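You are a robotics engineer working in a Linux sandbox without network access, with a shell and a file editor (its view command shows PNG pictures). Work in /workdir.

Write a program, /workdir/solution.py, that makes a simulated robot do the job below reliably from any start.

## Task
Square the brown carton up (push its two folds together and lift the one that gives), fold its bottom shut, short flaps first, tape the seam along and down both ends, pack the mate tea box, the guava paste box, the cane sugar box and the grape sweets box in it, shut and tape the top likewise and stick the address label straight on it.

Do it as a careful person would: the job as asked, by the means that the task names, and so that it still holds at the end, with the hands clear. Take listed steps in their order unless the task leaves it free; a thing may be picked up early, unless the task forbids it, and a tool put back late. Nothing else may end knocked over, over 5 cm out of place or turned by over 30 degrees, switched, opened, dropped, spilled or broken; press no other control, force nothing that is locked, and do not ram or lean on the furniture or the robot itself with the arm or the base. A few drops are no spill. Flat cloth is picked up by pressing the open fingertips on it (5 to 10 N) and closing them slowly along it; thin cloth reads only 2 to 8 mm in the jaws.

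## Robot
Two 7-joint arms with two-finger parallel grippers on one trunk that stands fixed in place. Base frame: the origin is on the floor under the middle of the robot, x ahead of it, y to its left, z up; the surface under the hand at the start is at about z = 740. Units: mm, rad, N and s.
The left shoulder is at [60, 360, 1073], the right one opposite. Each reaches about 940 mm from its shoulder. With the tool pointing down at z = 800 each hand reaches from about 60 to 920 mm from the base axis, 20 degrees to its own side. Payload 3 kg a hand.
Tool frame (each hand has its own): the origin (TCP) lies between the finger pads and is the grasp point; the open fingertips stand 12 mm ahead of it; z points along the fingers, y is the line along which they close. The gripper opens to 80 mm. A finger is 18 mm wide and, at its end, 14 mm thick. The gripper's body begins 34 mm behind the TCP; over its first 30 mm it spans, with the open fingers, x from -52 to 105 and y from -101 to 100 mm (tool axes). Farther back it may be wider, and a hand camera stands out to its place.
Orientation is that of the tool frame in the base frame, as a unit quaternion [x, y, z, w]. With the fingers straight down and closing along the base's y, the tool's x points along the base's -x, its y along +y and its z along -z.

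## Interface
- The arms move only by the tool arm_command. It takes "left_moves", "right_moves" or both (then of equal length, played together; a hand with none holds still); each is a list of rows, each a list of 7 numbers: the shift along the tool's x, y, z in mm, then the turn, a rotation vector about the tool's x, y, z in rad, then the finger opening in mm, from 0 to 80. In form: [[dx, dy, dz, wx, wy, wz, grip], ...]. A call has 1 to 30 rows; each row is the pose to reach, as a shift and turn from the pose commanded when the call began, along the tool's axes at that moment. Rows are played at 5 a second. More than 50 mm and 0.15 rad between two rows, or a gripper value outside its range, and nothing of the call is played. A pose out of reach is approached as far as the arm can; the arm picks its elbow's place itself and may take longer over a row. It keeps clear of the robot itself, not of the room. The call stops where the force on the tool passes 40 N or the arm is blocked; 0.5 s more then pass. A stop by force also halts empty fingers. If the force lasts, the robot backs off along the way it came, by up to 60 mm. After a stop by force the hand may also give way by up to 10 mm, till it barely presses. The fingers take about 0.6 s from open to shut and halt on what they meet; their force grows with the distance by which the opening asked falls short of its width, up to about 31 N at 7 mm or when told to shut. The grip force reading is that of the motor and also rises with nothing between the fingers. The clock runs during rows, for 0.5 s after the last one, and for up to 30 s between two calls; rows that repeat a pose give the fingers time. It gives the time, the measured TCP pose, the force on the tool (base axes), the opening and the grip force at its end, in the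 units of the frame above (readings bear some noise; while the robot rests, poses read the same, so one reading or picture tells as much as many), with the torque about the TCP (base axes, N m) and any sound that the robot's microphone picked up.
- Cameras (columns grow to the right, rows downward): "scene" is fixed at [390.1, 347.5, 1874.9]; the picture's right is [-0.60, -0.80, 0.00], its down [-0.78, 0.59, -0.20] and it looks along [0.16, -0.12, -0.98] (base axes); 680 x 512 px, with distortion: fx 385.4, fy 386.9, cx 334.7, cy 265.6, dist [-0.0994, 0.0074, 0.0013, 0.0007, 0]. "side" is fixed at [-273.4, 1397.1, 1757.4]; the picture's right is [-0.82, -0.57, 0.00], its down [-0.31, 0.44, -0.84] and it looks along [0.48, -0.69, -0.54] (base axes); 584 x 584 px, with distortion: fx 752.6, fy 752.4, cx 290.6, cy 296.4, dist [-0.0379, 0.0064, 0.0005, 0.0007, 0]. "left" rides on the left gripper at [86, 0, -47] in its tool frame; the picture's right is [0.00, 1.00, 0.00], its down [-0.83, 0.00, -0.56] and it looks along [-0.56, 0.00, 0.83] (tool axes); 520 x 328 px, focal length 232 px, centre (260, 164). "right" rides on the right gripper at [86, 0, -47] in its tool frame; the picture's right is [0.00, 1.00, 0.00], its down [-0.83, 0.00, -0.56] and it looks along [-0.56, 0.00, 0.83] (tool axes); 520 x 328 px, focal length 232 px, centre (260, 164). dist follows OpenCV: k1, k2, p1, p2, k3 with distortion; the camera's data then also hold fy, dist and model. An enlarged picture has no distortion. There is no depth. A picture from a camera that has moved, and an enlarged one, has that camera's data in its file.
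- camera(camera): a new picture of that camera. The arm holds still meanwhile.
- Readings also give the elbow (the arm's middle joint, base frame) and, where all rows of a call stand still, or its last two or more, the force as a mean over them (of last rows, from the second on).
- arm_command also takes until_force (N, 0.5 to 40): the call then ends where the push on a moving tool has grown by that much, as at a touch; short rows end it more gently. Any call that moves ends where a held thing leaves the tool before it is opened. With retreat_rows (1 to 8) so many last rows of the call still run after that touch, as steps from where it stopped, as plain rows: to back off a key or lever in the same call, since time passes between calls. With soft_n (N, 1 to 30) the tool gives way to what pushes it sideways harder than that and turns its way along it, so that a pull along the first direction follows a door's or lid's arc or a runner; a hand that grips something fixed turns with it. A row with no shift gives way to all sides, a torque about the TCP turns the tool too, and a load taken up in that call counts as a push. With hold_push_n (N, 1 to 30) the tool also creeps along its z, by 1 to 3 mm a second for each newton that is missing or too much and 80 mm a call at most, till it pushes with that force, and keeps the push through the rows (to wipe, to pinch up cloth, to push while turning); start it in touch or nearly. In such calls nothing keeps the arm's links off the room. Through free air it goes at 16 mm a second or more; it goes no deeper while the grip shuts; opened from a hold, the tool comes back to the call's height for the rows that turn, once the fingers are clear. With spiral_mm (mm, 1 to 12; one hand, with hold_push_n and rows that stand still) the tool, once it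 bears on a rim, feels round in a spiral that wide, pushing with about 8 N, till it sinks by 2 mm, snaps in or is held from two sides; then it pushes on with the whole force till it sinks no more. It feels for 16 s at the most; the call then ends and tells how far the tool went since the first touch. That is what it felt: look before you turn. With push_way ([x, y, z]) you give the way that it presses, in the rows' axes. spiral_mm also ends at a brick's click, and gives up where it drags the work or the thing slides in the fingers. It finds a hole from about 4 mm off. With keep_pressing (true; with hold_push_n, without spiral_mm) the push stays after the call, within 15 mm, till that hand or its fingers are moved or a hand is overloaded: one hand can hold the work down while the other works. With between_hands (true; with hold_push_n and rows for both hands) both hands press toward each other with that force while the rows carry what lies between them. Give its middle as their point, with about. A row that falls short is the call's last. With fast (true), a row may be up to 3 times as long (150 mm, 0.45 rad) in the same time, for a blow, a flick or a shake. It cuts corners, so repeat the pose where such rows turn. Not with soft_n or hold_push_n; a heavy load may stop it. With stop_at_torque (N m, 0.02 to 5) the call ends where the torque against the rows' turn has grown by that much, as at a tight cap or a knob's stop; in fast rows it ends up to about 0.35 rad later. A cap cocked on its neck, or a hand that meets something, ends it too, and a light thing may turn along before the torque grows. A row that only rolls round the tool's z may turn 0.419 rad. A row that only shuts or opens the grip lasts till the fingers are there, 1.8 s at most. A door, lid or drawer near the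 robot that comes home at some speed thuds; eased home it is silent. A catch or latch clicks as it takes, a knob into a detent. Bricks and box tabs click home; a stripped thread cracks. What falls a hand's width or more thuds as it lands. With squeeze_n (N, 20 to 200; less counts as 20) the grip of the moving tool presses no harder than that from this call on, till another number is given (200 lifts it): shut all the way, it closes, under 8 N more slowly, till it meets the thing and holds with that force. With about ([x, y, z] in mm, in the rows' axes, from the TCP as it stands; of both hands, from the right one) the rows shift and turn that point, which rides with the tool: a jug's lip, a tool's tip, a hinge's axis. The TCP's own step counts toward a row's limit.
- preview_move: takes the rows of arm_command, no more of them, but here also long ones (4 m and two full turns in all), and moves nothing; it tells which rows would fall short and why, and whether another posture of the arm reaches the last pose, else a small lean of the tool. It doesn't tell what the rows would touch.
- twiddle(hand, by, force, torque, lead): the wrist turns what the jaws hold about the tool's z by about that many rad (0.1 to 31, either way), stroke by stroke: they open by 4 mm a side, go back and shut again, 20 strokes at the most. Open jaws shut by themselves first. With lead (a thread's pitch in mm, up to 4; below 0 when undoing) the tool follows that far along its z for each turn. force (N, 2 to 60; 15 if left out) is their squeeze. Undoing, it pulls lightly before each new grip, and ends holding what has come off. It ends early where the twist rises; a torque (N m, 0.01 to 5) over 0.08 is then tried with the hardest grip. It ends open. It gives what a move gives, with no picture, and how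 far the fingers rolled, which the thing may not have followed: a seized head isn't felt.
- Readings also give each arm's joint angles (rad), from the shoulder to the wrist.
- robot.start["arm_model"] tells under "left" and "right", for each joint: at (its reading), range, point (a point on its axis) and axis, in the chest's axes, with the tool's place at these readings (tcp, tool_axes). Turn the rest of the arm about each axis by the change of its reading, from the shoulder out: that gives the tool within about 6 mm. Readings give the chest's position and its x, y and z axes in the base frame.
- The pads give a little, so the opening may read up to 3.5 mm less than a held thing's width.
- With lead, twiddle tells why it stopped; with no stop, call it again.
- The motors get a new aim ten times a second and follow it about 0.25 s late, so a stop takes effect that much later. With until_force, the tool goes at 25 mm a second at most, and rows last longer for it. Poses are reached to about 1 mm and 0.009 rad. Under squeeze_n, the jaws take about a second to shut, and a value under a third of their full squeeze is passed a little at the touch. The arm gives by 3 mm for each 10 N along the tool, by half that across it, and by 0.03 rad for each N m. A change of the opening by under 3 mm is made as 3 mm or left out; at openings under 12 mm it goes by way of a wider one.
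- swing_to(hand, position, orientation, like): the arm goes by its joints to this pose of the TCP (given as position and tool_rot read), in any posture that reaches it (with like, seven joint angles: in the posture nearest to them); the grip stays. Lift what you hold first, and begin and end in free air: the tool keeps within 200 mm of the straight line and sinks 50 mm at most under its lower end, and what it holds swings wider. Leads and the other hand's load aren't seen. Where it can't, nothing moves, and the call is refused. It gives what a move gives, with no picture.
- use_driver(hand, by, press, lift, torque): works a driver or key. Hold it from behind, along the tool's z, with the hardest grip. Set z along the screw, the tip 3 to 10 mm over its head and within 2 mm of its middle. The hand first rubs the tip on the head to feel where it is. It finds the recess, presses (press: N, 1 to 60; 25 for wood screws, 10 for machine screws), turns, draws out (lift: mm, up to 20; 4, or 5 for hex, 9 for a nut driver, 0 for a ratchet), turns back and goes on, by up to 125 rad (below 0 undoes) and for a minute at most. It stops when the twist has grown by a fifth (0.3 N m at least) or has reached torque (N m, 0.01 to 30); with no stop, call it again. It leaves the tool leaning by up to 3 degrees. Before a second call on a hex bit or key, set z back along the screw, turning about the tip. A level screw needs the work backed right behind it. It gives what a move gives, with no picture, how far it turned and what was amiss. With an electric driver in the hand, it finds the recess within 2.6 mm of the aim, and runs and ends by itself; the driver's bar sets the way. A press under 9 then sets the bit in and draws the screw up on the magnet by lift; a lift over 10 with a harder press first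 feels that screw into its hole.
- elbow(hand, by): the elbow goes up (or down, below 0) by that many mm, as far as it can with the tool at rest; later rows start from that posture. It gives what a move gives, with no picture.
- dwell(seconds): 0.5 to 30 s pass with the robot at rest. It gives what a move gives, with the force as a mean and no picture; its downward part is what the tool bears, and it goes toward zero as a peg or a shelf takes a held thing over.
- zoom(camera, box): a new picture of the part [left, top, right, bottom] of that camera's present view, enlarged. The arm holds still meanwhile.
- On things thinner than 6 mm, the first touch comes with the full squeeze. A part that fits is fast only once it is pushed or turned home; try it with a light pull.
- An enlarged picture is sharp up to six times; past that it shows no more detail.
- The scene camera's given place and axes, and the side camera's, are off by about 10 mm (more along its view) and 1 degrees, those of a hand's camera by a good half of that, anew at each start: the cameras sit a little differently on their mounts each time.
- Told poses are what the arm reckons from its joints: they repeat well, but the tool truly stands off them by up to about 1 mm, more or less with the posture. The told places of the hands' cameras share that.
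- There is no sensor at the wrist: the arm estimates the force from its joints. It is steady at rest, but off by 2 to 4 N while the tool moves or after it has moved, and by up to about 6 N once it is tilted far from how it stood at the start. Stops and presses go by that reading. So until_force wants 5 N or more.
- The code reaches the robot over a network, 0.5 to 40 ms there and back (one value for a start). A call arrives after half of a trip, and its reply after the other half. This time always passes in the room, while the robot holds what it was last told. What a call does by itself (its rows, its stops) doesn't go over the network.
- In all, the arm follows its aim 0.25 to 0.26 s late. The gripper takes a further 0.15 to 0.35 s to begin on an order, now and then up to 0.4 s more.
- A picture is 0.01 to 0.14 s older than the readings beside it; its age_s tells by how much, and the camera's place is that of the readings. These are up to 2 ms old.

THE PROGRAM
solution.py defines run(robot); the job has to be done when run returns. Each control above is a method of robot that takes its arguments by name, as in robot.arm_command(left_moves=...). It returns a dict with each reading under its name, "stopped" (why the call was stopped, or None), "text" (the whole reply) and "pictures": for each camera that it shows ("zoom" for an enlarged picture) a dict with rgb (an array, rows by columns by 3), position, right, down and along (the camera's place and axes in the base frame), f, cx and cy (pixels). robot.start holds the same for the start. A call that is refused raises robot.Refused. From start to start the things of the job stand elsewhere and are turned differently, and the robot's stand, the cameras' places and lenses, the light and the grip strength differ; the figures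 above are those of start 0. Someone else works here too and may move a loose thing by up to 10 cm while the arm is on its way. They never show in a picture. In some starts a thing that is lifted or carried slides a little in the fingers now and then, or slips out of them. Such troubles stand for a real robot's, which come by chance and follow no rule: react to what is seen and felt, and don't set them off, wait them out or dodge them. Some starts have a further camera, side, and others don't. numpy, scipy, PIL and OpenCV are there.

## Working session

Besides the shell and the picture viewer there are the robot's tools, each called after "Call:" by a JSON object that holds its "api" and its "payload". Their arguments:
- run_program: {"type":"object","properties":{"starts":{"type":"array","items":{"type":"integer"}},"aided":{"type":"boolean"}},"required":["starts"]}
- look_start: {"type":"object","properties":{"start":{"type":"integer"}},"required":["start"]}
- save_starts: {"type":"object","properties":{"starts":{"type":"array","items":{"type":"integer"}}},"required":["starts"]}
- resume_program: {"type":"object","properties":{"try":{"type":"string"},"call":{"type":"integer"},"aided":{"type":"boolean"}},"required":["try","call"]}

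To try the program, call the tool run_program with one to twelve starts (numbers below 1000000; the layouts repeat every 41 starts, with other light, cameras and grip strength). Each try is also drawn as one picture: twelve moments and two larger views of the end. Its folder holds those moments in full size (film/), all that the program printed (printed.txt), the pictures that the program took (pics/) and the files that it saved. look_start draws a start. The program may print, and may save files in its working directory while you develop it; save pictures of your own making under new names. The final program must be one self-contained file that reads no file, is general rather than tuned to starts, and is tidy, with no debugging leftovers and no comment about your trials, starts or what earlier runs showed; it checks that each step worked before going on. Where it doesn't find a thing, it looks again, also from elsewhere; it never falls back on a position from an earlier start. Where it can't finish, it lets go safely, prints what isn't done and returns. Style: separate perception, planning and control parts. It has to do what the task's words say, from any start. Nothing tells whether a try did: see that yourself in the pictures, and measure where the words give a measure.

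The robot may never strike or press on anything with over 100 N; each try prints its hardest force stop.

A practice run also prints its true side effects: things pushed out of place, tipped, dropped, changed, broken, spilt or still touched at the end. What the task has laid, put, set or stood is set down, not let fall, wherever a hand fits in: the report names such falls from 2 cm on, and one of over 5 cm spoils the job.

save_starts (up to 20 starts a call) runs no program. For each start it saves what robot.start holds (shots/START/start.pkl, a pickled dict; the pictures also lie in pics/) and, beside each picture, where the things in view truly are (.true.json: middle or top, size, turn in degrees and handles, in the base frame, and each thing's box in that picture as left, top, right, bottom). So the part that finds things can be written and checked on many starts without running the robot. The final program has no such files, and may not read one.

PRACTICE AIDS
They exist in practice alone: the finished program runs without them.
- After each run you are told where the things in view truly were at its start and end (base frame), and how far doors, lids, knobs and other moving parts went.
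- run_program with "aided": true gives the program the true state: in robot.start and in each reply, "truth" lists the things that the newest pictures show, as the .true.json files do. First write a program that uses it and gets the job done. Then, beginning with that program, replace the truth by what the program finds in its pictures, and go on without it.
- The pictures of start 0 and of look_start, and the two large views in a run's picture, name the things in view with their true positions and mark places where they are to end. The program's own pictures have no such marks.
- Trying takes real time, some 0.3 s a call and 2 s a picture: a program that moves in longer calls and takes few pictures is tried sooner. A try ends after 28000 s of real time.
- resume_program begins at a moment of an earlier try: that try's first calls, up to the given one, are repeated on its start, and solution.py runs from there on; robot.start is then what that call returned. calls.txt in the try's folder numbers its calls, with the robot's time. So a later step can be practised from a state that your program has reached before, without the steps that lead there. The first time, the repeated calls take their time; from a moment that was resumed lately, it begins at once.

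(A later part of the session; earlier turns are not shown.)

```bash
cd /workdir && cat src/42_moves.py
```

```text
class Squaring:
    """Pushing the flat carton's folds together, so that it opens as a diamond on its lower crease.

    The `leading` hand has the fold of the lower long wall, the `trailing` hand the other one.
    """

    # opening of the carton, lift of the lower long wall, lean of the two hands, push
    STAGES = ((6, 0, 4.5, 4.5, 32), (12, 0, 5, 5, 28), (20, 2, 6, 5, 22), (30, 6, 8, 4, 18), (45, 14, 10, 2, 14),
              (60, 22, 13, 0, 0), (75, 28, 16, 0, 0), (90, 34, 20, 0, 0), (105, 39, 26, -3, 0),
              (115, 42, 32, -5, 0), (125, 44, 38, -5, 0), (133, 46, 43, -5, 0))
    RETURN = ((110, 40, 30, -3), (95, 34, 24, 0), (88, 22, 25, 0), (86, 11, 28, 0))
    OPENING = 30
    PLACES = (0, -20, 20, -35, 35)     # along the folds

    def __init__(self, carton, along):
        self.base = carton.ground @ frame(origin=(along, -LONG / 2 - SHORT / 2 * sin(carton.skew), TABLE + 4))
        self.leading, self.trailing = HANDS if self.base[1, 1] > 0 else HANDS[::-1]
        opened = 90 + carton.skew
        self.beginning = (opened, 0, 4.5, 4.5)
        self.stages = [(angle, lift * np.interp(angle - opened, (0, 2 * opened), (0, 1)), *rest)
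                       for angle, lift, *rest in self.STAGES if angle > opened + 3]

    def poses(self, opened, lift, lead_lean, trail_lean, press=0.0):
        lead = LONG * vec(0, cos(lift), sin(lift))
        trail = SHORT * vec(0, -cos(opened - lift), sin(opened - lift))
        out = unit(lead - trail) * (BOARD * sin(opened / 2) - press)
        poses = {}
        for hand, fold, rotation, below in ((self.leading, lead + out, pointing_down(90, lead_lean), min(1 + 2 * lift, 6)),
                                            (self.trailing, trail - out, pointing_down(-90, -trail_lean), min(7 + lift, 10))):
            poses[hand] = self.base @ fingertips(rotation, fold + FINGER[0] / 2 * rotation[:, 0] + below * rotation[:, 2])
        return poses

    def hover(self, height):
        """The hands beside the folds, not yet touching."""
        poses = self.poses(*self.beginning, press=-6)
        return {hand: raised(pose, height + (hand == self.trailing) * 0.5) for hand, pose in poses.items()}

    def leaving(self, press):
        """The leading finger lets its fold slide down; then both hands draw away."""
        last = self.poses(*self.RETURN[-1], press)
        out = self.base[:3, 1]
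        return [{self.leading: shifted(backed(last[self.leading], back), aside * out),
                 self.trailing: shifted(last[self.trailing], -away * out)} for back, aside, away in ((0, 14, 12), (25, 14, 35))]

    def path(self, hand):
        stages = [stage[:4] for stage in self.stages[::-2][::-1]] + list(self.RETURN)
        return [self.hover(60)[hand], self.hover(0)[hand]] + [self.poses(*stage)[hand] for stage in stages]

    def clearance(self, room):
        return min(room.clearance(hand_points(self.path(hand), self.OPENING)) for hand in HANDS)

    def result(self, skew):
        """The carton as it lies afterward, if it keeps that skew."""
        centre = carry(self.base, (0, LONG / 2 + SHORT / 2 * sin(skew), 0))
        return lying_carton(*centre[:2], yaw_of(self.base), skew)


def plan_squaring(carton, room):
    """The place along the folds at which the hands have the most room."""
    return max((Squaring(carton, along) for along in Squaring.PLACES),
               key=lambda plan: min(plan.clearance(room), 8))


def plan_drag(carton, room):
    """The shortest shift of the flat carton that leaves the hands room at its folds."""
    own = outline(carton.shape(), 12)
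    hands = [np.vstack([hand_points(Squaring(carton, along).path(hand)[1:4], Squaring.OPENING) for hand in HANDS])
             for along in Squaring.PLACES[::3] + Squaring.PLACES[-1:]]
    feet, at_first = carry(carton.ground, grid((-70, 70), (-110, 110), (0,))), min(room.clearance(own), 4)

    def merit(shift):
        if not room.on_table(feet + shift).all():
            return -np.inf
        swept = room.clearance(np.vstack([own + shift / 2, own + shift]))
        return (min(max(room.clearance(points + shift) for points in hands), 8) - np.linalg.norm(shift) / 40
                + 3 * min(swept - at_first, 0))

    coarse = max(grid(range(-120, 41, 20), range(-45, 46, 15), (0,)), key=merit)
    return max(coarse + grid((-10, 0, 10), (-8, -4, 0, 4, 8), (0,)), key=merit)


def carried(carton, goal, room, steps=8):
    """Frames that take a carton to a goal, low over the table and clear of what stands on it."""
    own = carry(inverse(carton.frame), outline(carton.shape(), 4))
    frames = []
    for share in np.linspace(0, 1, steps + 1):
        pose = blend(carton.frame, goal, share)
        pose = raised(pose, TABLE + 30 - carry(pose, own)[:, 2].min())
        while 0 < share < 1 and room.clearance(carry(pose, own)) < 18 and pose[2, 3] < TABLE + 300:
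            pose = raised(pose, 15)
        frames.append(pose)
    for i in range(1, steps):
        frames[i] = at_height(frames[i], max(frames[i][2, 3], frames[i - 1][2, 3] - 25, frames[i + 1][2, 3] - 25))
    return frames


@dataclass
class Carry:
    hand: str
    grasp: np.ndarray
    path: list
    goal: Carton


def plan_stand_up(carton, spot, room, arms):
    """Pinch the upper long flap of the lying carton and stand it at the spot, that flap's end up."""
    goal = standing_carton(*spot, carton.other_flaps == SHUT)
    options = []
    for hand, slant, along, roll in itertools.product(HANDS, (0, -25, 25, -45, 45), (0, -45, 45), (90, -90)):
        rotation = turn(X, slant) @ pointing_down(roll)
        own = frame(rotation, (SHORT / 2 * cos(carton.skew) + BOARD / 2, SHORT / 2 * sin(carton.skew) + along,
                               DEPTH / 2 + FLAP - 22 * cos(slant)))
        options.append((abs(slant) / 300 + abs(along) / 900, hand, own))
    frames = carried(carton, goal.frame, room)
    best, best_merit = None, -np.inf
    for penalty, hand, own in sorted(options, key=lambda option: option[0]):
        if best_merit > 0.5 - penalty:
            break
        grasp = carton.frame @ own
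        path = [pose @ own for pose in frames] + [goal.frame @ own]
        approach = [raised(backed(grasp, 55), 150), backed(grasp, 55), grasp]
        gap = room.clearance(hand_points(approach + path, 50))
        comfort, _ = arms[hand].best_track(approach + path[::2] + path[-1:], room)
        if comfort + min(gap - 10, 0) / 30 - penalty > best_merit:
            best, best_merit = Carry(hand, grasp, path, goal), comfort + min(gap - 10, 0) / 30 - penalty
    if best is None:
        raise Setback('no arm can stand the carton up from where it lies')
    return best


def short_flap_poses(carton, angle, gap=0.0):
    """Both shut hands on the short flaps; they begin at the sharp corners, which squares the carton."""
    radius = np.interp(angle, (0, 60, 90, 120, 150), (55, 50, 40, 32, 30))
    lean, twist = np.interp(angle, (0, 60, 110, 150), (50, 40, 22, 10)), np.interp(angle, (60, 100), (10, 22))
    aside = np.interp(angle, (20, 60), (np.clip(2 * carton.skew, -15, 15), 0))
    poses = {}
    for hand, side in SIDE.items():
        crease = vec(side * aside, side * (LONG + BOARD) / 2, carton.crease - STEP)
        up, out = vec(0, -side * sin(angle), cos(angle)), vec(0, side * cos(angle), sin(angle))
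        rotation = pointing_down(180 - side * twist, 0, -side * lean)
        poses[hand] = carton.ground @ touching(rotation, crease + radius * up, out, 0, BOARD / 2 + gap)
    return poses


LONG_FLAP_SIDE = {'left': 1, 'right': -1}     # the left hand takes the far flap, the right one the near flap
STAGGER = 40.0                                # each hand works this far to its own side


def long_flap_poses(carton, angle, gap=0.0):
    """Both hands outside the long flaps: against the edge of one that leans out, else on its face."""
    poses = {}
    for hand, side in LONG_FLAP_SIDE.items():
        rotation = pointing_down(90 - 90 * side, np.interp(angle, (0, 60), (0, 5 if side > 0 else 28)))
        crease = vec(side * (SHORT + BOARD) / 2, side * STAGGER, carton.crease)
        up, out = vec(-side * sin(angle), 0, cos(angle)), vec(side * cos(angle), 0, sin(angle))
        if angle < 0:
            edge = crease + FLAP * up + (FINGER[0] / 2 + BOARD / 2 + gap) * side * X
            pose = fingertips(rotation, edge - 16 * Z)
        else:
            radius = np.interp(angle, (0, 30, 50, 70, 88), (58, 52, 48, 42, 38))
            pose = touching(rotation, crease + radius * up, out, 80, BOARD / 2 + gap)
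        poses[hand] = carton.ground @ pose
    return poses


def spreading_poses(carton, angle, gap=0.0):
    """Both open hands inside the long flaps, side by side, bending them outward."""
    poses = {}
    for hand, side in LONG_FLAP_SIDE.items():
        crease = vec(side * SHORT / 2, side * STAGGER, carton.crease)
        up, inward = vec(side * sin(angle), 0, cos(angle)), vec(-side * cos(angle), 0, sin(angle))
        rotation = pointing_down(90 - 90 * side, 0 if side > 0 else 15)
        poses[hand] = carton.ground @ touching(rotation, crease + 56 * up, inward, 80, BOARD / 2 + gap)
    return poses


HOLDING_OPENING = 72


def holding_pose(carton, along, lean, height):
    """The left hand astride the seam, its fingertips at a height over the shut flaps."""
    return carton.ground @ fingertips(pointing_down(90, lean), vec(0, along, carton.crease + 2 + height))


def gun_grasp(gun, room, more=()):
    """The grasp on the gun's handle, leaning no more than the things beside it ask for."""
    grasps = [gun @ GUN_GRIP @ frame(turn(X, lean)) for lean in (0, 6, -6, 12, -12)]
    return max(grasps, key=lambda grasp: min(room.clearance(hand_points([grasp], 50), ['gun'], more), 6))


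def lifting_path(gun, pitch=30.0, gap=1.0):
    """Raise the gun's tail first: while the gun is level enough to sag, the table is just under its nose."""
    own = outline(gun_shape(), 2)
    poses = [gun @ frame(turn(Y, angle), (-2.2 * angle, 0, 0)) for angle in np.linspace(10, pitch, 4)]
    return [raised(pose @ GUN_GRIP, TABLE + gap - carry(pose, own)[:, 2].min()) for pose in poses]


# Weak fingers let a level gun sag, and a push across the gun prises them open. So the weaker they are,
# the more steeply they lift it and the more squarely they hold it to the carton's ends.
GUN_ANGLES = {'pitch': (50, 30), 'right end': (62, 32), 'left end': (-87, -75)}


def gun_angles(kind, strength):
    """The angle that suits a grip of some strength, then easier ones down to that for a strong grip."""
    weak, strong = GUN_ANGLES[kind]
    wanted = np.interp(strength, (18, 25), (weak, strong))
    return np.linspace(wanted, strong, 1 + int(np.ceil(abs(wanted - strong) / 6)))


def taping_pose(carton, along, height, slant):
    """The gun's roller over the seam, at a height from the shut flaps; it leads the hand by `slant`."""
    forward = vec(0, sin(slant), -cos(slant))
    rotation = np.c_[forward, np.cross(-X, forward), -X]
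    roller = vec(0, along, carton.crease + 2 + height)
    return carton.ground @ frame(rotation, roller - rotation @ GUN_ROLLER) @ GUN_GRIP


def taping_course(carton):
    """The main poses of the taping."""
    end = HALF_LONG
    stations = ((-end - 40, -20, 32), (-end - 20, -45, 32), (-end, 17, 15), (end - 9, 8, -20),
                (end + 16, 6, -75), (end + 2, -48, -75), (end + 30, 60, -50), (0, 70, -20))
    return [taping_pose(carton, *station) for station in stations]


SQUEEZING_OPENING = 36


def squeezing_poses(rotations, point, pose, gap):
    """Both hands against the end walls of a carton with that frame, at a point given for the left one."""
    return {hand: pose @ touching(rotations[hand], point * (1, side, 1), side * Y, SQUEEZING_OPENING, gap)
            for hand, side in SIDE.items()}


def sliding_hands(pose, gap):
    rotations = {hand: pointing_down(90 * side, 32) for hand, side in SIDE.items()}
    return squeezing_poses(rotations, vec(0, HALF_LONG, DEPTH / 2 - 28), pose, gap + 2)


def tipping_hands(pose, gap):
    rotations = {hand: turn(Y, 62) @ np.c_[-Z, side * X, -side * Y] @ turn(Y, -6) for hand, side in SIDE.items()}
    return squeezing_poses(rotations, vec(28 - HALF_SHORT, HALF_LONG, DEPTH / 2 - 36), pose, gap)


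def plan_tipping(carton):
    """The frames through which the carton is laid on its far wall, and how it then lies."""
    place = carry(carton.ground, (max(12, 585 - carton.frame[0, 3]), 0, 0))
    goal = lying_carton(*place[:2], yaw_of(carton.ground), shut_behind=True)
    own = carry(inverse(carton.frame), outline(carton.shape(), 2))
    end = goal.frame @ frame(turn(Y, 180))
    frames = [blend(carton.frame, end, share) for share in np.linspace(0, 1, 10)]
    return [raised(pose, TABLE + 14 - carry(pose, own)[:, 2].min()) for pose in frames] + [end], goal


PACKING_LEAN = 26.0              # lets the hand's camera pass over the near wall


def box_grasps(name, pose, rolls=(0,)):
    """The grasps across a box, with the hand leaning away from its camera.

    A hand that is rolled to one side reaches farther; the box then comes round between the closing fingers.
    """
    top, fingers = BOXES[name][1][2] / 2, outline(finger_shape(80), 2)
    grasps = [pose @ planar(0, 0, heading) @ frame(pointing_down(0, -lean, roll), (6, 0, top - 3 - abs(roll) / 3))
              for roll in rolls for lean in (PACKING_LEAN, 18) for heading in (0, 180)]
    return [raised(grasp, max(TABLE + 2 - carry(grasp, fingers)[:, 2].min(), 0)) for grasp in grasps]


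def picking_gap(name, grasp, room, carton):
    return room.clearance(hand_points([raised(grasp, rise) for rise in (0, 55, 110)], 80), [name], carton.bulk())


def plan_box_pick(name, box, room, carton, arm):
    """The way to a box, and on into the carton if that needs no change of posture; None without room or reach."""
    def rated(grasp):
        pick = [raised(grasp, 55), grasp]
        onward = [at_height(grasp, carton.crease + 150), *reaching_path(carton, 0, TABLE + 50)[::4]]
        gap = picking_gap(name, grasp, room, carton)
        return [(min(gap, 6) / 10 + 2 * grasp[2, 2] + arm.best_track(path, room, carton.shape())[0] - penalty, path)
                for path, penalty in ((pick + onward, 0), (pick, 0.8)) if gap > 0]

    for roll in (0, 8, 16, 24):
        options = [option for grasp in box_grasps(name, box, {roll, -roll}) for option in rated(grasp)]
        merit, path = max(options, key=lambda option: option[0], default=(-np.inf, None))
        if merit > -np.inf:
            return path
    return None


def lies_flat(box):
    return abs(box[2, 2]) > 0.9


def height_of(name, box):
    return np.abs(box[2, :3]) @ BOXES[name][1]


def box_shifts(name, room, carton, arm):
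    """The shifts over the table, shortest first, that take a box to a place where it can be grasped."""
    box = room.things[name]
    rim = outline(placed(box, own_shape(name)), 8)
    flat = box if lies_flat(box) else planar(*box[:2, 3], azimuth(box[:3, 2]) + 90, TABLE + BOXES[name][1][2] / 2)
    for shift in sorted(grid(range(-160, 161, 20), range(-160, 161, 20), [0]), key=np.linalg.norm)[1:]:
        gaps = [room.clearance(rim + share * shift, [name], carton.shape()) for share in np.linspace(0, 1, 9)]
        goal = shifted(flat, shift)
        if (min(gaps) > min(gaps[0] - 1, 4) and room.on_table(rim + 1.2 * shift).all()
                and max(picking_gap(name, grasp, room, carton) for grasp in box_grasps(name, goal)) > 15
                and plan_box_pick(name, goal, room, carton, arm)):
            yield shift


def box_pushes(name, room, carton, arm):
    """Ways in which fingertips can make a box fit to be grasped: the normal of the face touched, and their points.

    A box that stands on a narrow face is tipped over, if there is room for that; else it is dragged by its top.
    """
    box, thickness = room.things[name], BOXES[name][1][2]
    height = height_of(name, box)
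    top = box[:3, 3] + height / 2 * Z
    for ahead in () if lies_flat(box) else sorted((box[:3, 2], -box[:3, 2]), key=lambda way: way @ (top - (600, 350, 0))):
        edge, axis = top - height * Z + thickness / 2 * ahead, np.cross(Z, ahead)
        fallen = (outline(placed(box, own_shape(name)), 8) - edge) @ turn(axis, 90).T + edge
        if room.clearance(fallen, [name], carton.shape()) > 3 and room.on_table(fallen).all():
            arc = [edge + turn(axis, angle) @ ((height - 9) * Z - thickness * ahead) for angle in range(0, 61, 15)]
            yield -ahead, [arc[0] - 8 * ahead] + arc
    for shift in itertools.islice(box_shifts(name, room, carton, arm), 3):
        yield Z, [top + 4 * Z, top - 2 * Z, top - 2 * Z + shift]


def plan_box_push(name, room, carton, arm):
    """The way of the shut hand for the first push that it has room and reach for."""
    for normal, points in box_pushes(name, room, carton, arm):
        for lean, heading in itertools.product((0, -15, 15, -30, 30, 45), range(0, 360, 30)):
            poses = [touching(pointing_down(heading, lean), point, normal, 0) for point in points]
            path = [raised(poses[0], 45), *poses, raised(poses[-1], 50)]
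            swept = hand_points(densified([raised(poses[0], 120)] + path, 40), 0)
            if (room.clearance(swept, [name], carton.bulk()) > 4 and (normal @ Z or lean == 0)
                    and arm.best_track(path, room, carton.shape())[0] > 0):
                return path
    raise Setback(f'there is no way to get at the {name}')


def box_in_hand(box, grasp):
    """How a box sits in the hand once its sides lie flat against the pads."""
    seen = inverse(grasp) @ box
    across = seen[:3, 1] * np.sign(seen[1, 1])
    return frame(cv2.Rodrigues(np.cross(across, Y))[0]) @ seen


def inside_pose(carton, roll, z):
    """The hand in the carton, which its body all but fills; each degree of roll swings the fingers 1 mm along y."""
    rotation = turn(X, -roll) @ pointing_down(0, -PACKING_LEAN)
    return carton.ground @ planar(0, 0, 180) @ frame(rotation, (18, 67 * rotation[1, 2], z))


def reaching_path(carton, roll, z):
    """The hand's way down into the carton, to a height or till its camera nears the flap."""
    stations = ((0, carton.crease + 150), (0, carton.crease + 60), (0, max(carton.crease - 6, z + 25)),
                (roll, z + 20), (roll, max(z, TABLE + 41)))
    return [inside_pose(carton, *station) for station in stations]


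def packing_path(carton, name, in_hand, roll, floor):
    """The way down that leaves a box standing at the height `floor`."""
    lowest = carry(inside_pose(carton, roll, 0) @ in_hand, corners(BOXES[name][1]))[:, 2].min()
    return reaching_path(carton, roll, floor - lowest)


def nudging_path(carton, end):
    """The shut fingers go down beside a box; opening, they will slide it to that end of the carton."""
    stations = ((-9 * end, TABLE + 85), (-9 * end, TABLE + 75), (-9 * end, TABLE + 45), (0, TABLE + 41))
    return [inside_pose(carton, *station) for station in stations]


def peering_pose(carton, z):
    """The left hand's camera straight over the carton."""
    return carton.ground @ frame(pointing_down(90, -20), (0, -62, z))


LABEL_PITCH = 52.0               # how far the fingers that take the label point down
LABEL_BITE = 11.0
LABEL_OPENING = 30


def label_rotation(camera):
    """Fingers ahead along x and down, one above the other, with the camera to the left (1) or right (-1)."""
    return turn(Y, LABEL_PITCH) @ np.c_[camera * Y, camera * Z, X]


def peeling_path(label, camera):
    """Hook the lower finger under the label's free end, bend that end up to the fingers' slope, and peel."""
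    rotation, third = label_rotation(camera), LABEL[0] / 3
    ahead, up = rotation[:, 2], camera * rotation[:, 1]
    end = vec(-LABEL[0] / 2, 0, 0)
    hook = end + LABEL_BITE * ahead + (LABEL_OPENING / 2 - 4) * up
    pinch = end + third * X - (third - LABEL_BITE) * ahead
    points = [hook - 60 * ahead, hook - 25 * ahead, hook, pinch, pinch + (0, 0, 40), pinch + (-10, 0, 135)]
    return [label @ fingertips(rotation, point) for point in points]


LABEL_PLACE = vec(-35, 0, 0)     # the label's middle on the carton's top


def laying_path(carton, camera):
    """Touch the hanging end of the label down, then lay the rest back along the seam."""
    rotation = turn(Z, 90) @ label_rotation(camera)
    stations = ((170, 190), (47, 150), (47, 100), (46, 80), (68, 58), (82, 39), (88, 26))
    return [carton.ground @ fingertips(rotation, LABEL_PLACE + (0, LABEL[0] / 2 - back, carton.crease + 2 + height))
            for back, height in stations]


def taping_yaw(y):
    """How a carton at this y has to be turned for the right arm to reach both of its ends with the gun."""
    return (y - 25) / 9


def can_tape(carton, arm):
    return arm.best_track(taping_course(carton), Room())[1] is not None


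def plan_spot(room, arm):
    """Where the carton stands for the work: in easy reach, and out of the way of all that is picked up."""
    picks = [[hand_points([grasp], 80) for grasp in box_grasps(name, room.things[name])] for name in BOXES]
    picks.append([hand_points([gun_grasp(room.things['gun'], room)], 50)])

    def merit(spot):
        carton = standing_carton(*spot, True, (-55, -55, 0, 0))
        bulk = carton.bulk()
        feet = carry(carton.ground, grid((-HALF_SHORT - 8, HALF_SHORT), (-HALF_LONG, HALF_LONG), (0,)))
        gaps = [room.clearance(outline(carton.shape(), 12)), room.clearance(hand_points([long_flap_poses(carton, -60, 8)['left']], 80))]
        gaps += [max(distance_to(bulk, points).min() for points in options) for options in picks]
        return (np.minimum(gaps, 25).sum() + 3 * np.minimum(gaps, 8).sum() - 300 * np.sum(~room.on_table(feet))
                - abs(spot[0] - 575) / 4 - abs(spot[1] - 15) / 8)

    spots = [vec(x, y, taping_yaw(y)) for x in range(545, 666, 15) for y in range(-75, 61, 15)]
    spots.sort(key=merit, reverse=True)
    return next((spot for spot in spots if can_tape(standing_carton(*spot, False), arm)), spots[0])
```

```bash
cd /workdir && cat src/50_control.py src/52_mover.py
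```

```text
# ======================================================================== control

class Arms:
    """Moves the two arms and keeps track of what they were told and what they report."""

    ROWS_PER_SECOND = 5
    ROWS_PER_CALL = 30

    def __init__(self, robot):
        self.robot = robot
        self.readings = robot.start
        self.sounds = []
        self.aim = {hand: self.pose(hand) for hand in HANDS}
        self.opening = {hand: float(np.clip(self.width(hand), 0, 80)) for hand in HANDS}

    def call(self, control, **arguments):
        reply = getattr(self.robot, control)(**arguments)
        if 'left_position' in reply:
            self.readings = reply
        self.sounds += [line for line in reply['text'].splitlines() if line.startswith('heard')]
        return reply

    def pose(self, hand):
        rotation = Rotation.from_quat(self.readings[hand + '_tool_rot']).as_matrix()
        return frame(rotation, self.readings[hand + '_position'])

    def force(self, hand):
        return np.array(self.readings[hand + '_contact_force'])

    def width(self, hand):
        return self.readings[hand + '_grip_width']

    def strength(self, hand):
        return self.readings[hand + '_grip_force']

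    def holds(self, hand, width):
        """Whether the fingers press on something about that wide."""
        return self.strength(hand) > 2.5 and self.opening[hand] < width and abs(self.width(hand) - width) < 8

    def joints(self, hand):
        return np.array(self.readings[hand + '_joint angles'])

    def picture(self, hand):
        """A picture from a hand's camera, with the pose of that hand."""
        return self.call('camera', camera=hand)['pictures'][hand], self.pose(hand)

    def wait(self, seconds):
        self.call('dwell', seconds=seconds)

    def move(self, paths, speed=150.0, spin=35.0, opening=None, settle=0, knocks=0, **options):
        """Play poses through together; `paths` maps hands to a pose or to equally long lists.

        Returns whether a touch that was asked for has ended the move. After so many `knocks` the move
        goes on at half its speed; any other stop is a setback, and so is a hand that falls short.
        """
        self.opening.update(opening or {})
        rows = self._rows(paths, speed, spin, settle)
        count = len(next(iter(rows.values())))
        for part in np.array_split(np.arange(count), -(-count // self.ROWS_PER_CALL)):
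            moves = {hand + '_moves': self._moves(hand, [poses[i] for i in part]) for hand, poses in rows.items()}
            reply = self.call('arm_command', **moves, **options)
            stopped = reply['stopped'] or ''
            short = [hand for hand, poses in rows.items() if self._fell_short(hand, poses[part[-1]], reply)]
            for hand, poses in rows.items():
                self.aim[hand] = self.pose(hand) if stopped or hand in short else poses[part[-1]]
            if stopped and 'until_force' in options and 'left the tool' not in stopped:
                return True
            if knocks and 'passed its limit' in stopped:
                row = re.search(r'row (\d+)', stopped)
                rest = {hand: poses[part[int(row[1]) - 1 if row else -1]:] for hand, poses in rows.items()}
                return self.move(rest, speed / 2, spin / 2, knocks=knocks - 1, **options)
            if stopped or short:
                raise Setback(stopped) if stopped else Shortfall(f'the {short[0]} hand fell short of its aim')
        return False

    def work(self, paths, speed=40.0, **options):
        """Move in touch with the carton, where an edge that slips past a finger may give a knock."""
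        return self.move(paths, speed, knocks=2, **options)

    def grip(self, openings, settle=3, **options):
        """Move the fingers alone; whether they hold anything is for the caller to check."""
        with suppress(Setback):
            self.work({hand: self.aim[hand] for hand in openings}, opening=openings, settle=settle, **options)

    def grip_gently(self, hand, width):
        """Shut the fingers on a soft thing, only as far as it takes to carry it."""
        self.grip({hand: width + 3}, settle=0, squeeze_n=20)
        self.grip({hand: width - 3})
        if self.strength(hand) < 5.5:
            self.grip({hand: width - 6})

    def raise_elbow(self, hand):
        self.call('elbow', hand=hand, by=150)

    def resume_aim(self, *hands):
        """A stop shifts the commanded pose by an untold amount; in free air the measured pose gives it back."""
        for hand in hands:
            distance, angle = apart(self.aim[hand], self.pose(hand))
            if distance > 1.8 or angle > 0.8:
                self.aim[hand] = self.pose(hand)

    def can_follow(self, paths):
        """Whether the arms, from their present postures, reach all poses of their paths."""
        for hand, path in paths.items():
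            text = self.call('preview_move', **{hand + '_moves': self._moves(hand, path)})['text']
            if 'fall short' in text and 'other arm' not in text:
                return False
        return True

    def swing(self, hand, pose, posture):
        """Go to a pose by the joints, through free air; False if there is no way."""
        try:
            reply = self.call('swing_to', hand=hand, position=pose[:3, 3].tolist(), like=posture.tolist(),
                              orientation=Rotation.from_matrix(pose[:3, :3]).as_quat().tolist())
        except self.robot.Refused:
            return False
        self.aim[hand] = self.pose(hand) if reply['stopped'] else pose
        if reply['stopped']:
            raise Setback(reply['stopped'])
        return True

    def _rows(self, paths, speed, spin, settle):
        paths = {hand: [path] if isinstance(path, np.ndarray) else list(path) for hand, path in paths.items()}
        per_row = vec(min(speed, 240), min(spin, 41)) / self.ROWS_PER_SECOND
        rows = {hand: [] for hand in paths}
        last = dict(self.aim)
        for goals in zip(*paths.values()):
            goals = dict(zip(paths, goals))
            count = max(1, int(np.ceil(max(np.max(apart(last[hand], goals[hand]) / per_row) for hand in goals))))
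            for hand, goal in goals.items():
                rows[hand] += [blend(last[hand], goal, share) for share in np.linspace(0, 1, count + 1)[1:]]
            last = goals
        return {hand: poses + poses[-1:] * settle for hand, poses in rows.items()}

    def _moves(self, hand, poses):
        """The rows for some poses; their rotation vectors grow on past a half turn instead of flipping."""
        rows, turned = [], np.zeros(3)
        for pose in poses:
            step = inverse(self.aim[hand]) @ pose
            short = rotation_vector(step[:3, :3])
            long = short * (1 - 2 * np.pi / max(np.linalg.norm(short), 1e-9))
            turned = min(short, long, key=lambda way: np.linalg.norm(way - turned)) if short.any() else short
            rows.append([*step[:3, 3].tolist(), *turned.tolist(), float(self.opening[hand])])
        return rows

    def _fell_short(self, hand, goal, reply):
        distance, angle = apart(self.pose(hand), goal)
        if 'out of reach' in reply['text']:
            return distance > 5 or angle > 2
        return distance > 18 or angle > 8


class Mover:
    """Takes the hands from one piece of work to the next, high over the table."""

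    CRUISE = 1130.0

    def __init__(self, arms, room):
        self.arms, self.room = arms, room
        start = arms.robot.start
        chest = frame(np.transpose(start['chest axes']), start['chest position'])
        self.models = {hand: Arm(start['arm_model'][hand], chest, SIDE[hand]) for hand in HANDS}
        self.height = self.CRUISE

    def go(self, paths, opening=None):
        """Move through free air: briskly, but gently with the tape gun, which sags in the fingers if jerked."""
        arms = self.arms
        if any(arms.holds(hand, GUN_HANDLE_WIDTH) for hand in paths):
            arms.move(paths, 90, 28, settle=1)
        elif opening or any(max(apart(arms.aim[hand], pose)) > 1 for hand in paths for pose in paths[hand]):
            arms.move(paths, 240, 41, opening, settle=1)

    def aloft(self, hand, pose, joints):
        """The way up to cruising height and the posture there; it bends toward the shoulder if the arm runs out."""
        model = self.models[hand]
        rise = max(self.height + 60 * abs(pose[2, 1]) - pose[2, 3], 0)
        for straight, drawn in itertools.product((0.5, 0.3, 0.15), range(0, 240, 30)):
            way = [raised(pose, straight * rise), shifted(pose, rise * Z + drawn * model.inward(pose))]
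            track = model.follow([pose] + way, joints)
            if (track is not None and track[:, 3].min() > min(0.6, joints[3] - 0.2)
                    and track[-1, 3] > min(0.75, joints[3] - 0.05)):
                return way, track[-1]
        return [raised(pose, 50), raised(pose, 100)], joints

    def rise(self, *hands):
        with suppress(Shortfall):
            self.go({hand: self.aloft(hand, self.arms.aim[hand], self.arms.joints(hand))[0] for hand in hands})
        self.arms.resume_aim(*hands)

    def travel(self, paths, opening=None, more=()):
        """Bring hands to the first poses of their paths, in postures that can follow those paths."""
        self.rise(*paths)
        highs, descents = {}, {}
        for hand, path in paths.items():
            model = self.models[hand]
            comfort, track = model.best_track(path, self.room, more)
            if track is None:
                raise Setback(f"the work is out of the {hand} arm's reach")
            (via, high), posture = self.aloft(hand, path[0], track[0])
            if not self.leads_to(hand, [high], [via] + path, comfort - 0.15, more):
                self.swing(hand, high, posture)
            highs[hand], descents[hand] = [high], [via, path[0]]
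        self.go(highs, opening)
        self.go(descents)

    def leads_to(self, hand, way, path, comfort, more):
        """Whether an arm, as it stands, can go a way and then follow a path with that much comfort."""
        model, joints = self.models[hand], self.arms.joints(hand)
        across = model.follow([self.arms.aim[hand]] + way, joints)
        return (model.comfort(across, self.room) > min(0.2, comfort, model.comfort(joints[None], self.room) - 0.05)
                and model.comfort(model.follow(way[-1:] + path, across[-1]), self.room, more) > comfort
                and self.arms.can_follow({hand: way + path}))

    def bring(self, hand, name, in_hand, path, more):
        """Carry a thing to the first pose of a path, no higher than need be."""
        model, start = self.models[hand], self.arms.aim[hand]
        points = np.vstack([carry(in_hand, outline(own_shape(name))), hand_points([np.eye(4)], 50)])
        comfort, track = model.best_track(path, self.room, more)
        for drawn, rise in itertools.product((0, 0.6), range(0, 330, 30)) if track is not None else ():
            height = min(start[2, 3], path[0][2, 3]) + rise
            first, last = (max(height - pose[2, 3], 0) for pose in (start, path[0]))
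            way = model.arc([shifted(start, first * (Z + drawn * model.inward(start))), raised(path[0], last)],
                            [self.arms.joints(hand), track[0]])
            if way:
                swept = np.vstack([carry(pose, points) for pose in densified(way, 20, 8)])
                if (self.room.clearance(swept, [name], more) > 15 and swept[:, 2].min() > TABLE + 3
                        and self.leads_to(hand, way, path, min(comfort - 0.15, 0.1), more)):
                    return self.go({hand: way + path[:1]})
        return self.travel({hand: path}, more=more)

    def retreat(self, hand, path):
        """Go back to the start of a path from wherever on it the hand is."""
        nearest = np.argmin([sum(apart(self.arms.aim[hand], pose)) for pose in path])
        self.arms.work({hand: path[nearest::-1]})

    def part(self):
        """Draw the hands apart."""
        aim = self.arms.aim
        line = 35 * unit((aim['left'] - aim['right'])[:3, 3] * (1, 1, 0))
        self.arms.work({hand: shifted(aim[hand], SIDE[hand] * line) for hand in HANDS})

    def swing(self, hand, pose, posture):
        """Change an arm's posture; the other hand makes way if it is free and there is no way past it."""
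        other = HANDS[hand == 'left']
        if self.arms.swing(hand, pose, posture):
            return
        aside = self.arms.aim[other]
        if aside[2, 3] > self.CRUISE - 10 and SIDE[other] * aside[1, 3] < 450:
            self.arms.move({other: frame(aside[:3, :3], (520, 500 * SIDE[other], aside[2, 3]))}, speed=240)
        if not self.arms.swing(hand, pose, posture):
            raise Setback(f'the {hand} arm finds no way to its work')

    def park(self, *hands):
        self.travel({hand: [frame(pointing_down(90 * SIDE[hand]), (440, 570 * SIDE[hand], self.height))]
                     for hand in hands})
```

```bash
cd /workdir && sed -n 1,380p src/60_job.py
```

```text
# ======================================================================== the job

def expect(condition, otherwise):
    if not condition:
        raise Setback(otherwise)


def together(stages):
    """Turn a list of poses for both hands into a path for each hand."""
    return {hand: [stage[hand] for stage in stages] for hand in stages[0]}


def both(opening):
    return dict.fromkeys(HANDS, opening)


@contextmanager
def on_setback(undo, *arguments):
    """Undo a piece of work that fails, before the failure is passed on."""
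    try:
        yield
    except Setback:
        with suppress(Setback):
            undo(*arguments)
        raise


class Lookout:
    """Takes the hands' cameras to where they see things, and keeps what is known about them."""

    def __init__(self, arms, mover, room):
        self.arms, self.mover, self.room = arms, mover, room
        self.lenses = {hand: Lens() for hand in HANDS}
        self.carton = None
        self.views = []          # those in which the carton was last found
        self.doubts = {}

    def finder(self, name):
        if name in BOXES:
            return partial(find_box, name=name, gun=self.room.things['gun'])
        return find_gun if name == 'gun' else find_label

    def look(self, *hands):
        return [View(*self.arms.picture(hand), self.arms.width(hand), self.lenses[hand]) for hand in hands]

    def look_from(self, poses):
        self.mover.travel({hand: [pose] for hand, pose in poses.items()}, dict.fromkeys(poses, 80))
        return self.look(*poses)

    def seek(self, what, finder, place, hands=HANDS):
        """Look at a place until a finder finds its thing, from other sides if need be; returns it and the views."""
        views = []
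        for dx, dy, dz in ((0, 0, 0), (60, -90, 30), (-60, 90, 60)):
            x, y = np.clip(place[0] + dx, 520, 720), np.clip(place[1] + dy, -420, 420)
            views += self.look_from({hand: watching(hand, x, y, self.mover.height + dz) for hand in hands})
            found = finder(views)
            if found is not None:
                return found, views
        raise Setback(f'the {what} is not to be seen')

    def survey(self):
        self.mover.rise(*HANDS)
        views = []
        for poses in zip(*map(survey_poses, HANDS)):
            self.arms.move(dict(zip(HANDS, poses)), 240, 41, both(80), settle=1)
            views += self.look(*HANDS)
        for lens in self.lenses.values():
            learn_colour_cast([view for view in views if view.lens is lens])
        expect(learn_mounts(views, list(self.lenses.values())) > 60, 'the views share too little to check the cameras')
        self.carton = find_flat_carton(views) or self.seek('carton', find_flat_carton, (620, 0))[0]
        for name in ('gun', 'label', *BOXES):
            pose, hand = self.finder(name)(views), 'left' if name in BOXES else 'right'
            if pose is None:
                pose, _ = self.seek(name, self.finder(name), (640, 280 * SIDE[hand]), [hand])
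            self.room.things[name] = pose
        self.room.top, self.room.relief = map_table(views, self.room.shapes() + self.carton.shape(), Room.CELL)

    def see_carton(self, *guesses, hands=HANDS):
        """Find the carton in one of some states; by default in the one in which it was last seen."""
        guesses = guesses or (self.carton,)
        self.mover.height = max(Mover.CRUISE, *(outline(guess.shape(), 2)[:, 2].max() + 165 for guess in guesses))
        finder = lambda views: find_carton(views, *guesses)
        self.carton, self.views = self.seek('carton', finder, guesses[0].frame[:2, 3], hands)
        return self.carton

    def see_thing(self, name, hand):
        """Find a loose thing; one that lies far from where it was is looked at again from there."""
        for _ in range(2):
            last = self.room.things[name]
            place = outline(placed(last, own_shape(name)), 2).mean(0)[:2] - (20, 90 * SIDE[hand])
            self.room.things[name], _ = self.seek(name, self.finder(name), place, [hand])
            if apart(last, self.room.things[name])[0] < 50:
                break
        return self.room.things[name]

    def see_inside(self):
        x, y = self.carton.frame[:2, 3]
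        view, _ = self.look_from({'left': peering_pose(self.carton, self.mover.height),
                                  'right': watching('right', x, y - 170, self.mover.height)})
        view.adapt(inside_points(self.carton))
        return [view]

    def confirm_carton(self, *hands, tolerance=7):
        carton, found = fit_carton(self.look(*hands), self.carton, (8, 5, 3))
        self._confirm('carton', self.carton.frame, carton.frame, found, tolerance)

    def confirm_thing(self, name, hand, colour, shape):
        expected = self.room.things[name]
        pose, found = locate(self.look(hand), colour, shape, expected[2, 3], place_of(expected), (20, 14, 8, 5, 3, 3))
        self._confirm(name, expected, pose, found, 7)

    def _confirm(self, name, expected, seen, found, tolerance):
        """Object to a thing that a last close look misses, unless a second search has found it there again."""
        doubted = self.doubts.pop(name, None)
        if found.support > 0.4 and apart(seen, expected)[0] < tolerance:
            return
        if doubted is None or apart(doubted, expected)[0] > 4:
            self.doubts[name] = expected
            raise Setback(f'the {name} seems to have been moved')


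class Job:
    """The steps of the job. Each can be tried again after a setback, and checks what it has done."""

    def __init__(self, robot):
        self.arms, self.room = Arms(robot), Room()
        self.mover = Mover(self.arms, self.room)
        self.eyes = Lookout(self.arms, self.mover, self.room)
        self.spot = None                 # where the carton stands for the work
        self.outcomes = []               # the states in which the present step may leave the carton
        self.gun_home = None             # while the gun is out: where it belongs
        self.gun_pitch = None            # and how steeply it was lifted
        self.box_home = None             # while a box is in the hand: its name and where it was grasped
        self.lifted = set()              # the boxes that have been in the hand
        self.balked = set()              # and those that have been taken out again for not going down
        self.first_end = -1              # the end of the carton at which the first box lies
        self.stack = CARTON_FLOOR        # the height of what lies in the carton's middle
        self.label_side = None           # while the label is in the hand: the side of that hand's camera

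    @property
    def carton(self):
        return self.eyes.carton

    def steps(self):
        def closing(end):
            return [(f'shutting the {end}', self.shut), (f'taping the {end}', self.tape),
                    ('putting the tape gun back', self.tidy_gun)]

        return [('finding the things', self.survey), ('squaring the carton', self.square),
                ('standing the carton on its top', self.stand_up), *closing('bottom'),
                ('laying the carton down', self.tip_over), ('standing the carton on its bottom', self.stand_up),
                ('opening the top', self.spread),
                *[(f'packing the {name}', partial(self.pack, name)) for name in BOXES],
                *closing('top'), ('sticking the label on', self.label)]

    def attempt(self, name, step):
        """Try a step till it works; returns whether it has."""
        self.outcomes = []
        for tries in range(8):
            try:
                if tries:
                    self.take_stock()
                step()
                return True
            except Setback as setback:
                print(f'{name}: {setback}')
                self.stand_back()
        return False

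    def stand_back(self):
        for hand in ['left'] if self.holds_gun() else HANDS:
            with suppress(Setback):
                self.arms.work({hand: raised(self.arms.aim[hand], 40)})
                self.mover.rise(hand)

    def empty_hands(self):
        self.put_gun_back()
        self.put_box_back()

    def take_stock(self):
        self.empty_hands()
        if self.carton is not None:
            self.eyes.see_carton(self.carton, *self.outcomes, hands=['left'] if self.label_side else HANDS)

    def survey(self):
        self.eyes.survey()
        self.spot = plan_spot(self.room, self.mover.models['right'])

    # ---- the carton

    def square(self):
        if self.carton.skew > -25:
            return
        plan = plan_squaring(self.eyes.see_carton(), self.room)
        if plan.clearance(self.room) < 0 and self.carton.skew == FLAT:
            self.drag(plan_drag(self.carton, self.room))
            plan = plan_squaring(self.carton, self.room)
        self.mover.travel({hand: plan.path(hand) for hand in HANDS}, both(plan.OPENING))
        self.eyes.confirm_carton(*HANDS)
        self.outcomes = [plan.result(skew) for skew in (-10, -30, -50, -70)]
        with on_setback(self.mover.part):
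            self.push_folds(plan)
        expect(self.eyes.see_carton(*self.outcomes, self.carton).skew > -25, 'the carton has not stayed open')

    def push_folds(self, plan):
        arms = self.arms
        arms.move(plan.hover(5), speed=60)
        arms.work(plan.hover(0), speed=6, settle=1)
        rest = arms.force(plan.leading) - arms.force(plan.trailing)

        def correction(wanted):
            line = unit(arms.aim[plan.leading][:3, 3] - arms.aim[plan.trailing][:3, 3])
            return 0.45 * (wanted - (arms.force(plan.leading) - arms.force(plan.trailing) - rest) @ line / 2)

        press = 0.0
        while self.carton.skew == FLAT and correction(31) > 0.7:
            press += min(correction(31), 5.5)
            expect(press < 24, 'the fingers have missed the folds')
            arms.work(plan.poses(*plan.beginning, press), speed=8, settle=1)
        for *stage, push in plan.stages:
            press += np.clip(correction(push), -6, 2) if push else 0
            arms.work(plan.poses(*stage, press), settle=1)
        arms.wait(5)
        arms.work(together([plan.poses(*stage, press) for stage in plan.RETURN] + plan.leaving(press)))

    def drag(self, shift):
        """Slide the flat carton under the fingertips of one hand."""
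        arms, hand = self.arms, 'left' if self.carton.frame[1, 3] > 0 else 'right'
        over = fingertips(pointing_down(90 * SIDE[hand]), (*self.carton.frame[:2, 3], TABLE + 16))
        self.mover.travel({hand: [raised(over, 40), shifted(over, shift)]}, {hand: 80})
        self.eyes.confirm_carton(hand)
        arms.move({hand: over})
        arms.work({hand: at_height(over, TABLE + TIP + 2 * BOARD - 3.5)}, speed=15, settle=1)
        arms.work({hand: shifted(arms.aim[hand], shift)})
        arms.work({hand: raised(arms.aim[hand], 30)})
        self.eyes.see_carton(self.carton.moved(*shift))

    def stands_at_spot(self):
        distance, angle = apart(self.carton.ground, planar(*self.spot))
        return self.carton.standing and distance < 30 and angle < 8

    def stand_up(self):
        if self.stands_at_spot():
            return
        arms = self.arms
        plan = plan_stand_up(self.carton, self.spot, self.room, self.mover.models)
        hand, ready = plan.hand, backed(plan.grasp, 55)

        def let_go():
            arms.grip({hand: 30}, settle=2)
            arms.work({hand: backed(arms.aim[hand], 50)}, speed=80)

        self.mover.park(HANDS[hand == 'left'])
        self.mover.travel({hand: [ready, plan.grasp] + plan.path}, {hand: 50})
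        self.eyes.confirm_carton(*HANDS, tolerance=12)
        self.outcomes = [plan.goal]
        with on_setback(let_go):
            arms.move({hand: plan.grasp}, speed=50, settle=1)
            arms.grip({hand: 0}, squeeze_n=200)
            with on_setback(lambda: arms.width(hand) > 1 and self.mover.retreat(hand, [plan.grasp] + plan.path)):
                arms.work({hand: plan.path[:-1]}, speed=90, spin=25)
                arms.work({hand: plan.path[-1]}, speed=25, settle=1)
        let_go()
        self.eyes.see_carton(*self.outcomes, self.carton)
        expect(self.stands_at_spot(), 'the carton is not standing in its place')

    def straighten(self, exactly=False):
        """Slide the standing carton back to its spot, if it has been pushed away from there."""
        distance, angle = apart(self.carton.ground, planar(*self.spot))
        if distance < 45 and angle < 10 and not exactly:
            return
        goal = self.carton.moved(*(self.spot - place_of(self.carton.ground)))
        self.carry_between_hands(sliding_hands, [self.carton.frame, goal.frame], goal)

    def shut(self):
        self.straighten()
        self.fold_short_flaps()
        self.fold_long_flaps()

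    def fold_short_flaps(self):
        arms, carton = self.arms, self.carton
        first = min(*carton.flaps[2:], 0)
        folding = [short_flap_poses(carton, angle) for angle in (first, *range(15, 151, 15))]
        ready = short_flap_poses(carton, first, 25)
        self.mover.travel(together([ready] + folding[::3]), both(0))
        self.eyes.confirm_carton(*HANDS)
        self.outcomes = [replace(carton, skew=0.0, flaps=(*carton.flaps[:2], 88, 88))]
        arms.move(short_flap_poses(carton, first, 4), speed=60)
        arms.work(together(folding), speed=32)
        arms.wait(10)
        arms.work(together(folding[:5:-1] + [short_flap_poses(carton, 78, 25)]), speed=45)
        self.eyes.see_carton(*self.outcomes)

    def fold_long_flaps(self):
        arms, carton = self.arms, self.carton
        first = min(*carton.flaps[:2], 0) - 1
        angles = [first, *(angle for angle in (-40, -25, -10) if angle > first), 10, 20, 30, 50, 70, 88]
        folding = [long_flap_poses(carton, angle) for angle in angles]
        self.mover.travel(together([long_flap_poses(carton, first, 10)] + folding[::2]), both(80))
        self.eyes.confirm_carton(*HANDS)
        self.outcomes = [replace(carton, flaps=(angle, angle, 90, 90)) for angle in (first / 2, 0)]
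        expect(not arms.move(together(folding), until_force=20, speed=35), 'the long flaps jam on the short ones')
        arms.wait(4)
        arms.work(together([long_flap_poses(carton, 60, 4), long_flap_poses(carton, 30, 8)]), speed=60)
        self.eyes.see_carton(replace(carton, flaps=(50, 50, 90, 90)))

    def hold_carton(self, along, lean):
        """Press both long flaps down with the left hand."""
        poses = [holding_pose(self.carton, along, lean, height) for height in (62, 4, -3)]
        self.mover.travel({'left': poses}, {'left': HOLDING_OPENING})
        self.arms.work({'left': poses[1]})
        self.arms.work({'left': poses[2]}, speed=15, settle=1)

    def release_carton(self):
        self.arms.work({'left': raised(self.arms.aim['left'], 70)}, speed=60)
        self.mover.park('left')

    def tip_over(self):
        if self.carton.standing:
            self.carry_between_hands(tipping_hands, *plan_tipping(self.carton))
            expect(not self.carton.standing, 'the carton is still upside down')

    def carry_between_hands(self, hands, frames, goal):
        """Take the carton through some frames; `hands` gives the hands' poses for a frame and a gap."""
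        arms, start = self.arms, self.carton.frame
        path = [hands(pose, -6) for pose in frames]
        leaving = [hands(frames[-1], gap) for gap in (8, 40)]
        self.mover.travel(together([hands(start, 50)] + path[::3] + leaving[1:]), both(SQUEEZING_OPENING))
        self.eyes.confirm_carton(*HANDS)
        self.outcomes = [goal]
        with on_setback(self.mover.part):
            arms.move(hands(start, 6), speed=80)
            arms.work(hands(start, -6), speed=15, settle=1)
            arms.work(together(path[:-1]), speed=70, spin=25)
            arms.work(path[-1], speed=20, spin=10, settle=1)
            arms.work(together(leaving), speed=50)
        self.eyes.see_carton(goal, self.carton)

    def spread(self):
        arms, carton = self.arms, self.carton
        bending = [spreading_poses(carton, angle) for angle in (0, 20, 40, 60, 80, 92)]
        ready = spreading_poses(carton, 0, 10)
        above = {hand: raised(pose, 50) for hand, pose in ready.items()}
        self.mover.travel(together([above] + bending[::2]), both(80))
        self.eyes.confirm_carton(*HANDS)
        self.outcomes = [replace(carton, flaps=(angle, angle, 0, 0)) for angle in (-52, -26)]
        arms.move(ready, speed=50)
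        arms.work(together(bending))
        arms.wait(8)
        arms.work(together(bending[:1:-1] + [spreading_poses(carton, 30)]), speed=60)
        expect(max(self.eyes.see_carton(*self.outcomes).flaps[:2]) < -35, 'the flaps do not stay open')

    # ---- the tape

    def tape(self):
        if is_taped(self.eyes.views, self.carton):
            return
        self.straighten(exactly=not can_tape(self.carton, self.mover.models['right']))
        self.hold_carton(60, 25)
        self.eyes.see_carton(replace(self.carton, flaps=SHUT), hands=['right'])
        with on_setback(self.withdraw_gun):
            self.take_gun()
            self.lay_tape()
        self.put_gun_back()
        self.eyes.see_carton()
        expect(is_taped(self.eyes.views, self.carton), 'the tape does not run along the seam and down both ends')

    def tidy_gun(self):
        """See to it that the gun lies where it was first taken from."""
        def at_home():
            distance, angle = apart(self.eyes.see_thing('gun', 'right'), self.gun_home)
            return distance < 25 and angle < 12

        if self.gun_home is not None and not at_home():
            self.take_gun()
            self.put_gun_back()
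            self.eyes.see_carton()
            expect(at_home(), 'the tape gun is not back in its place')
        self.gun_home = None
```

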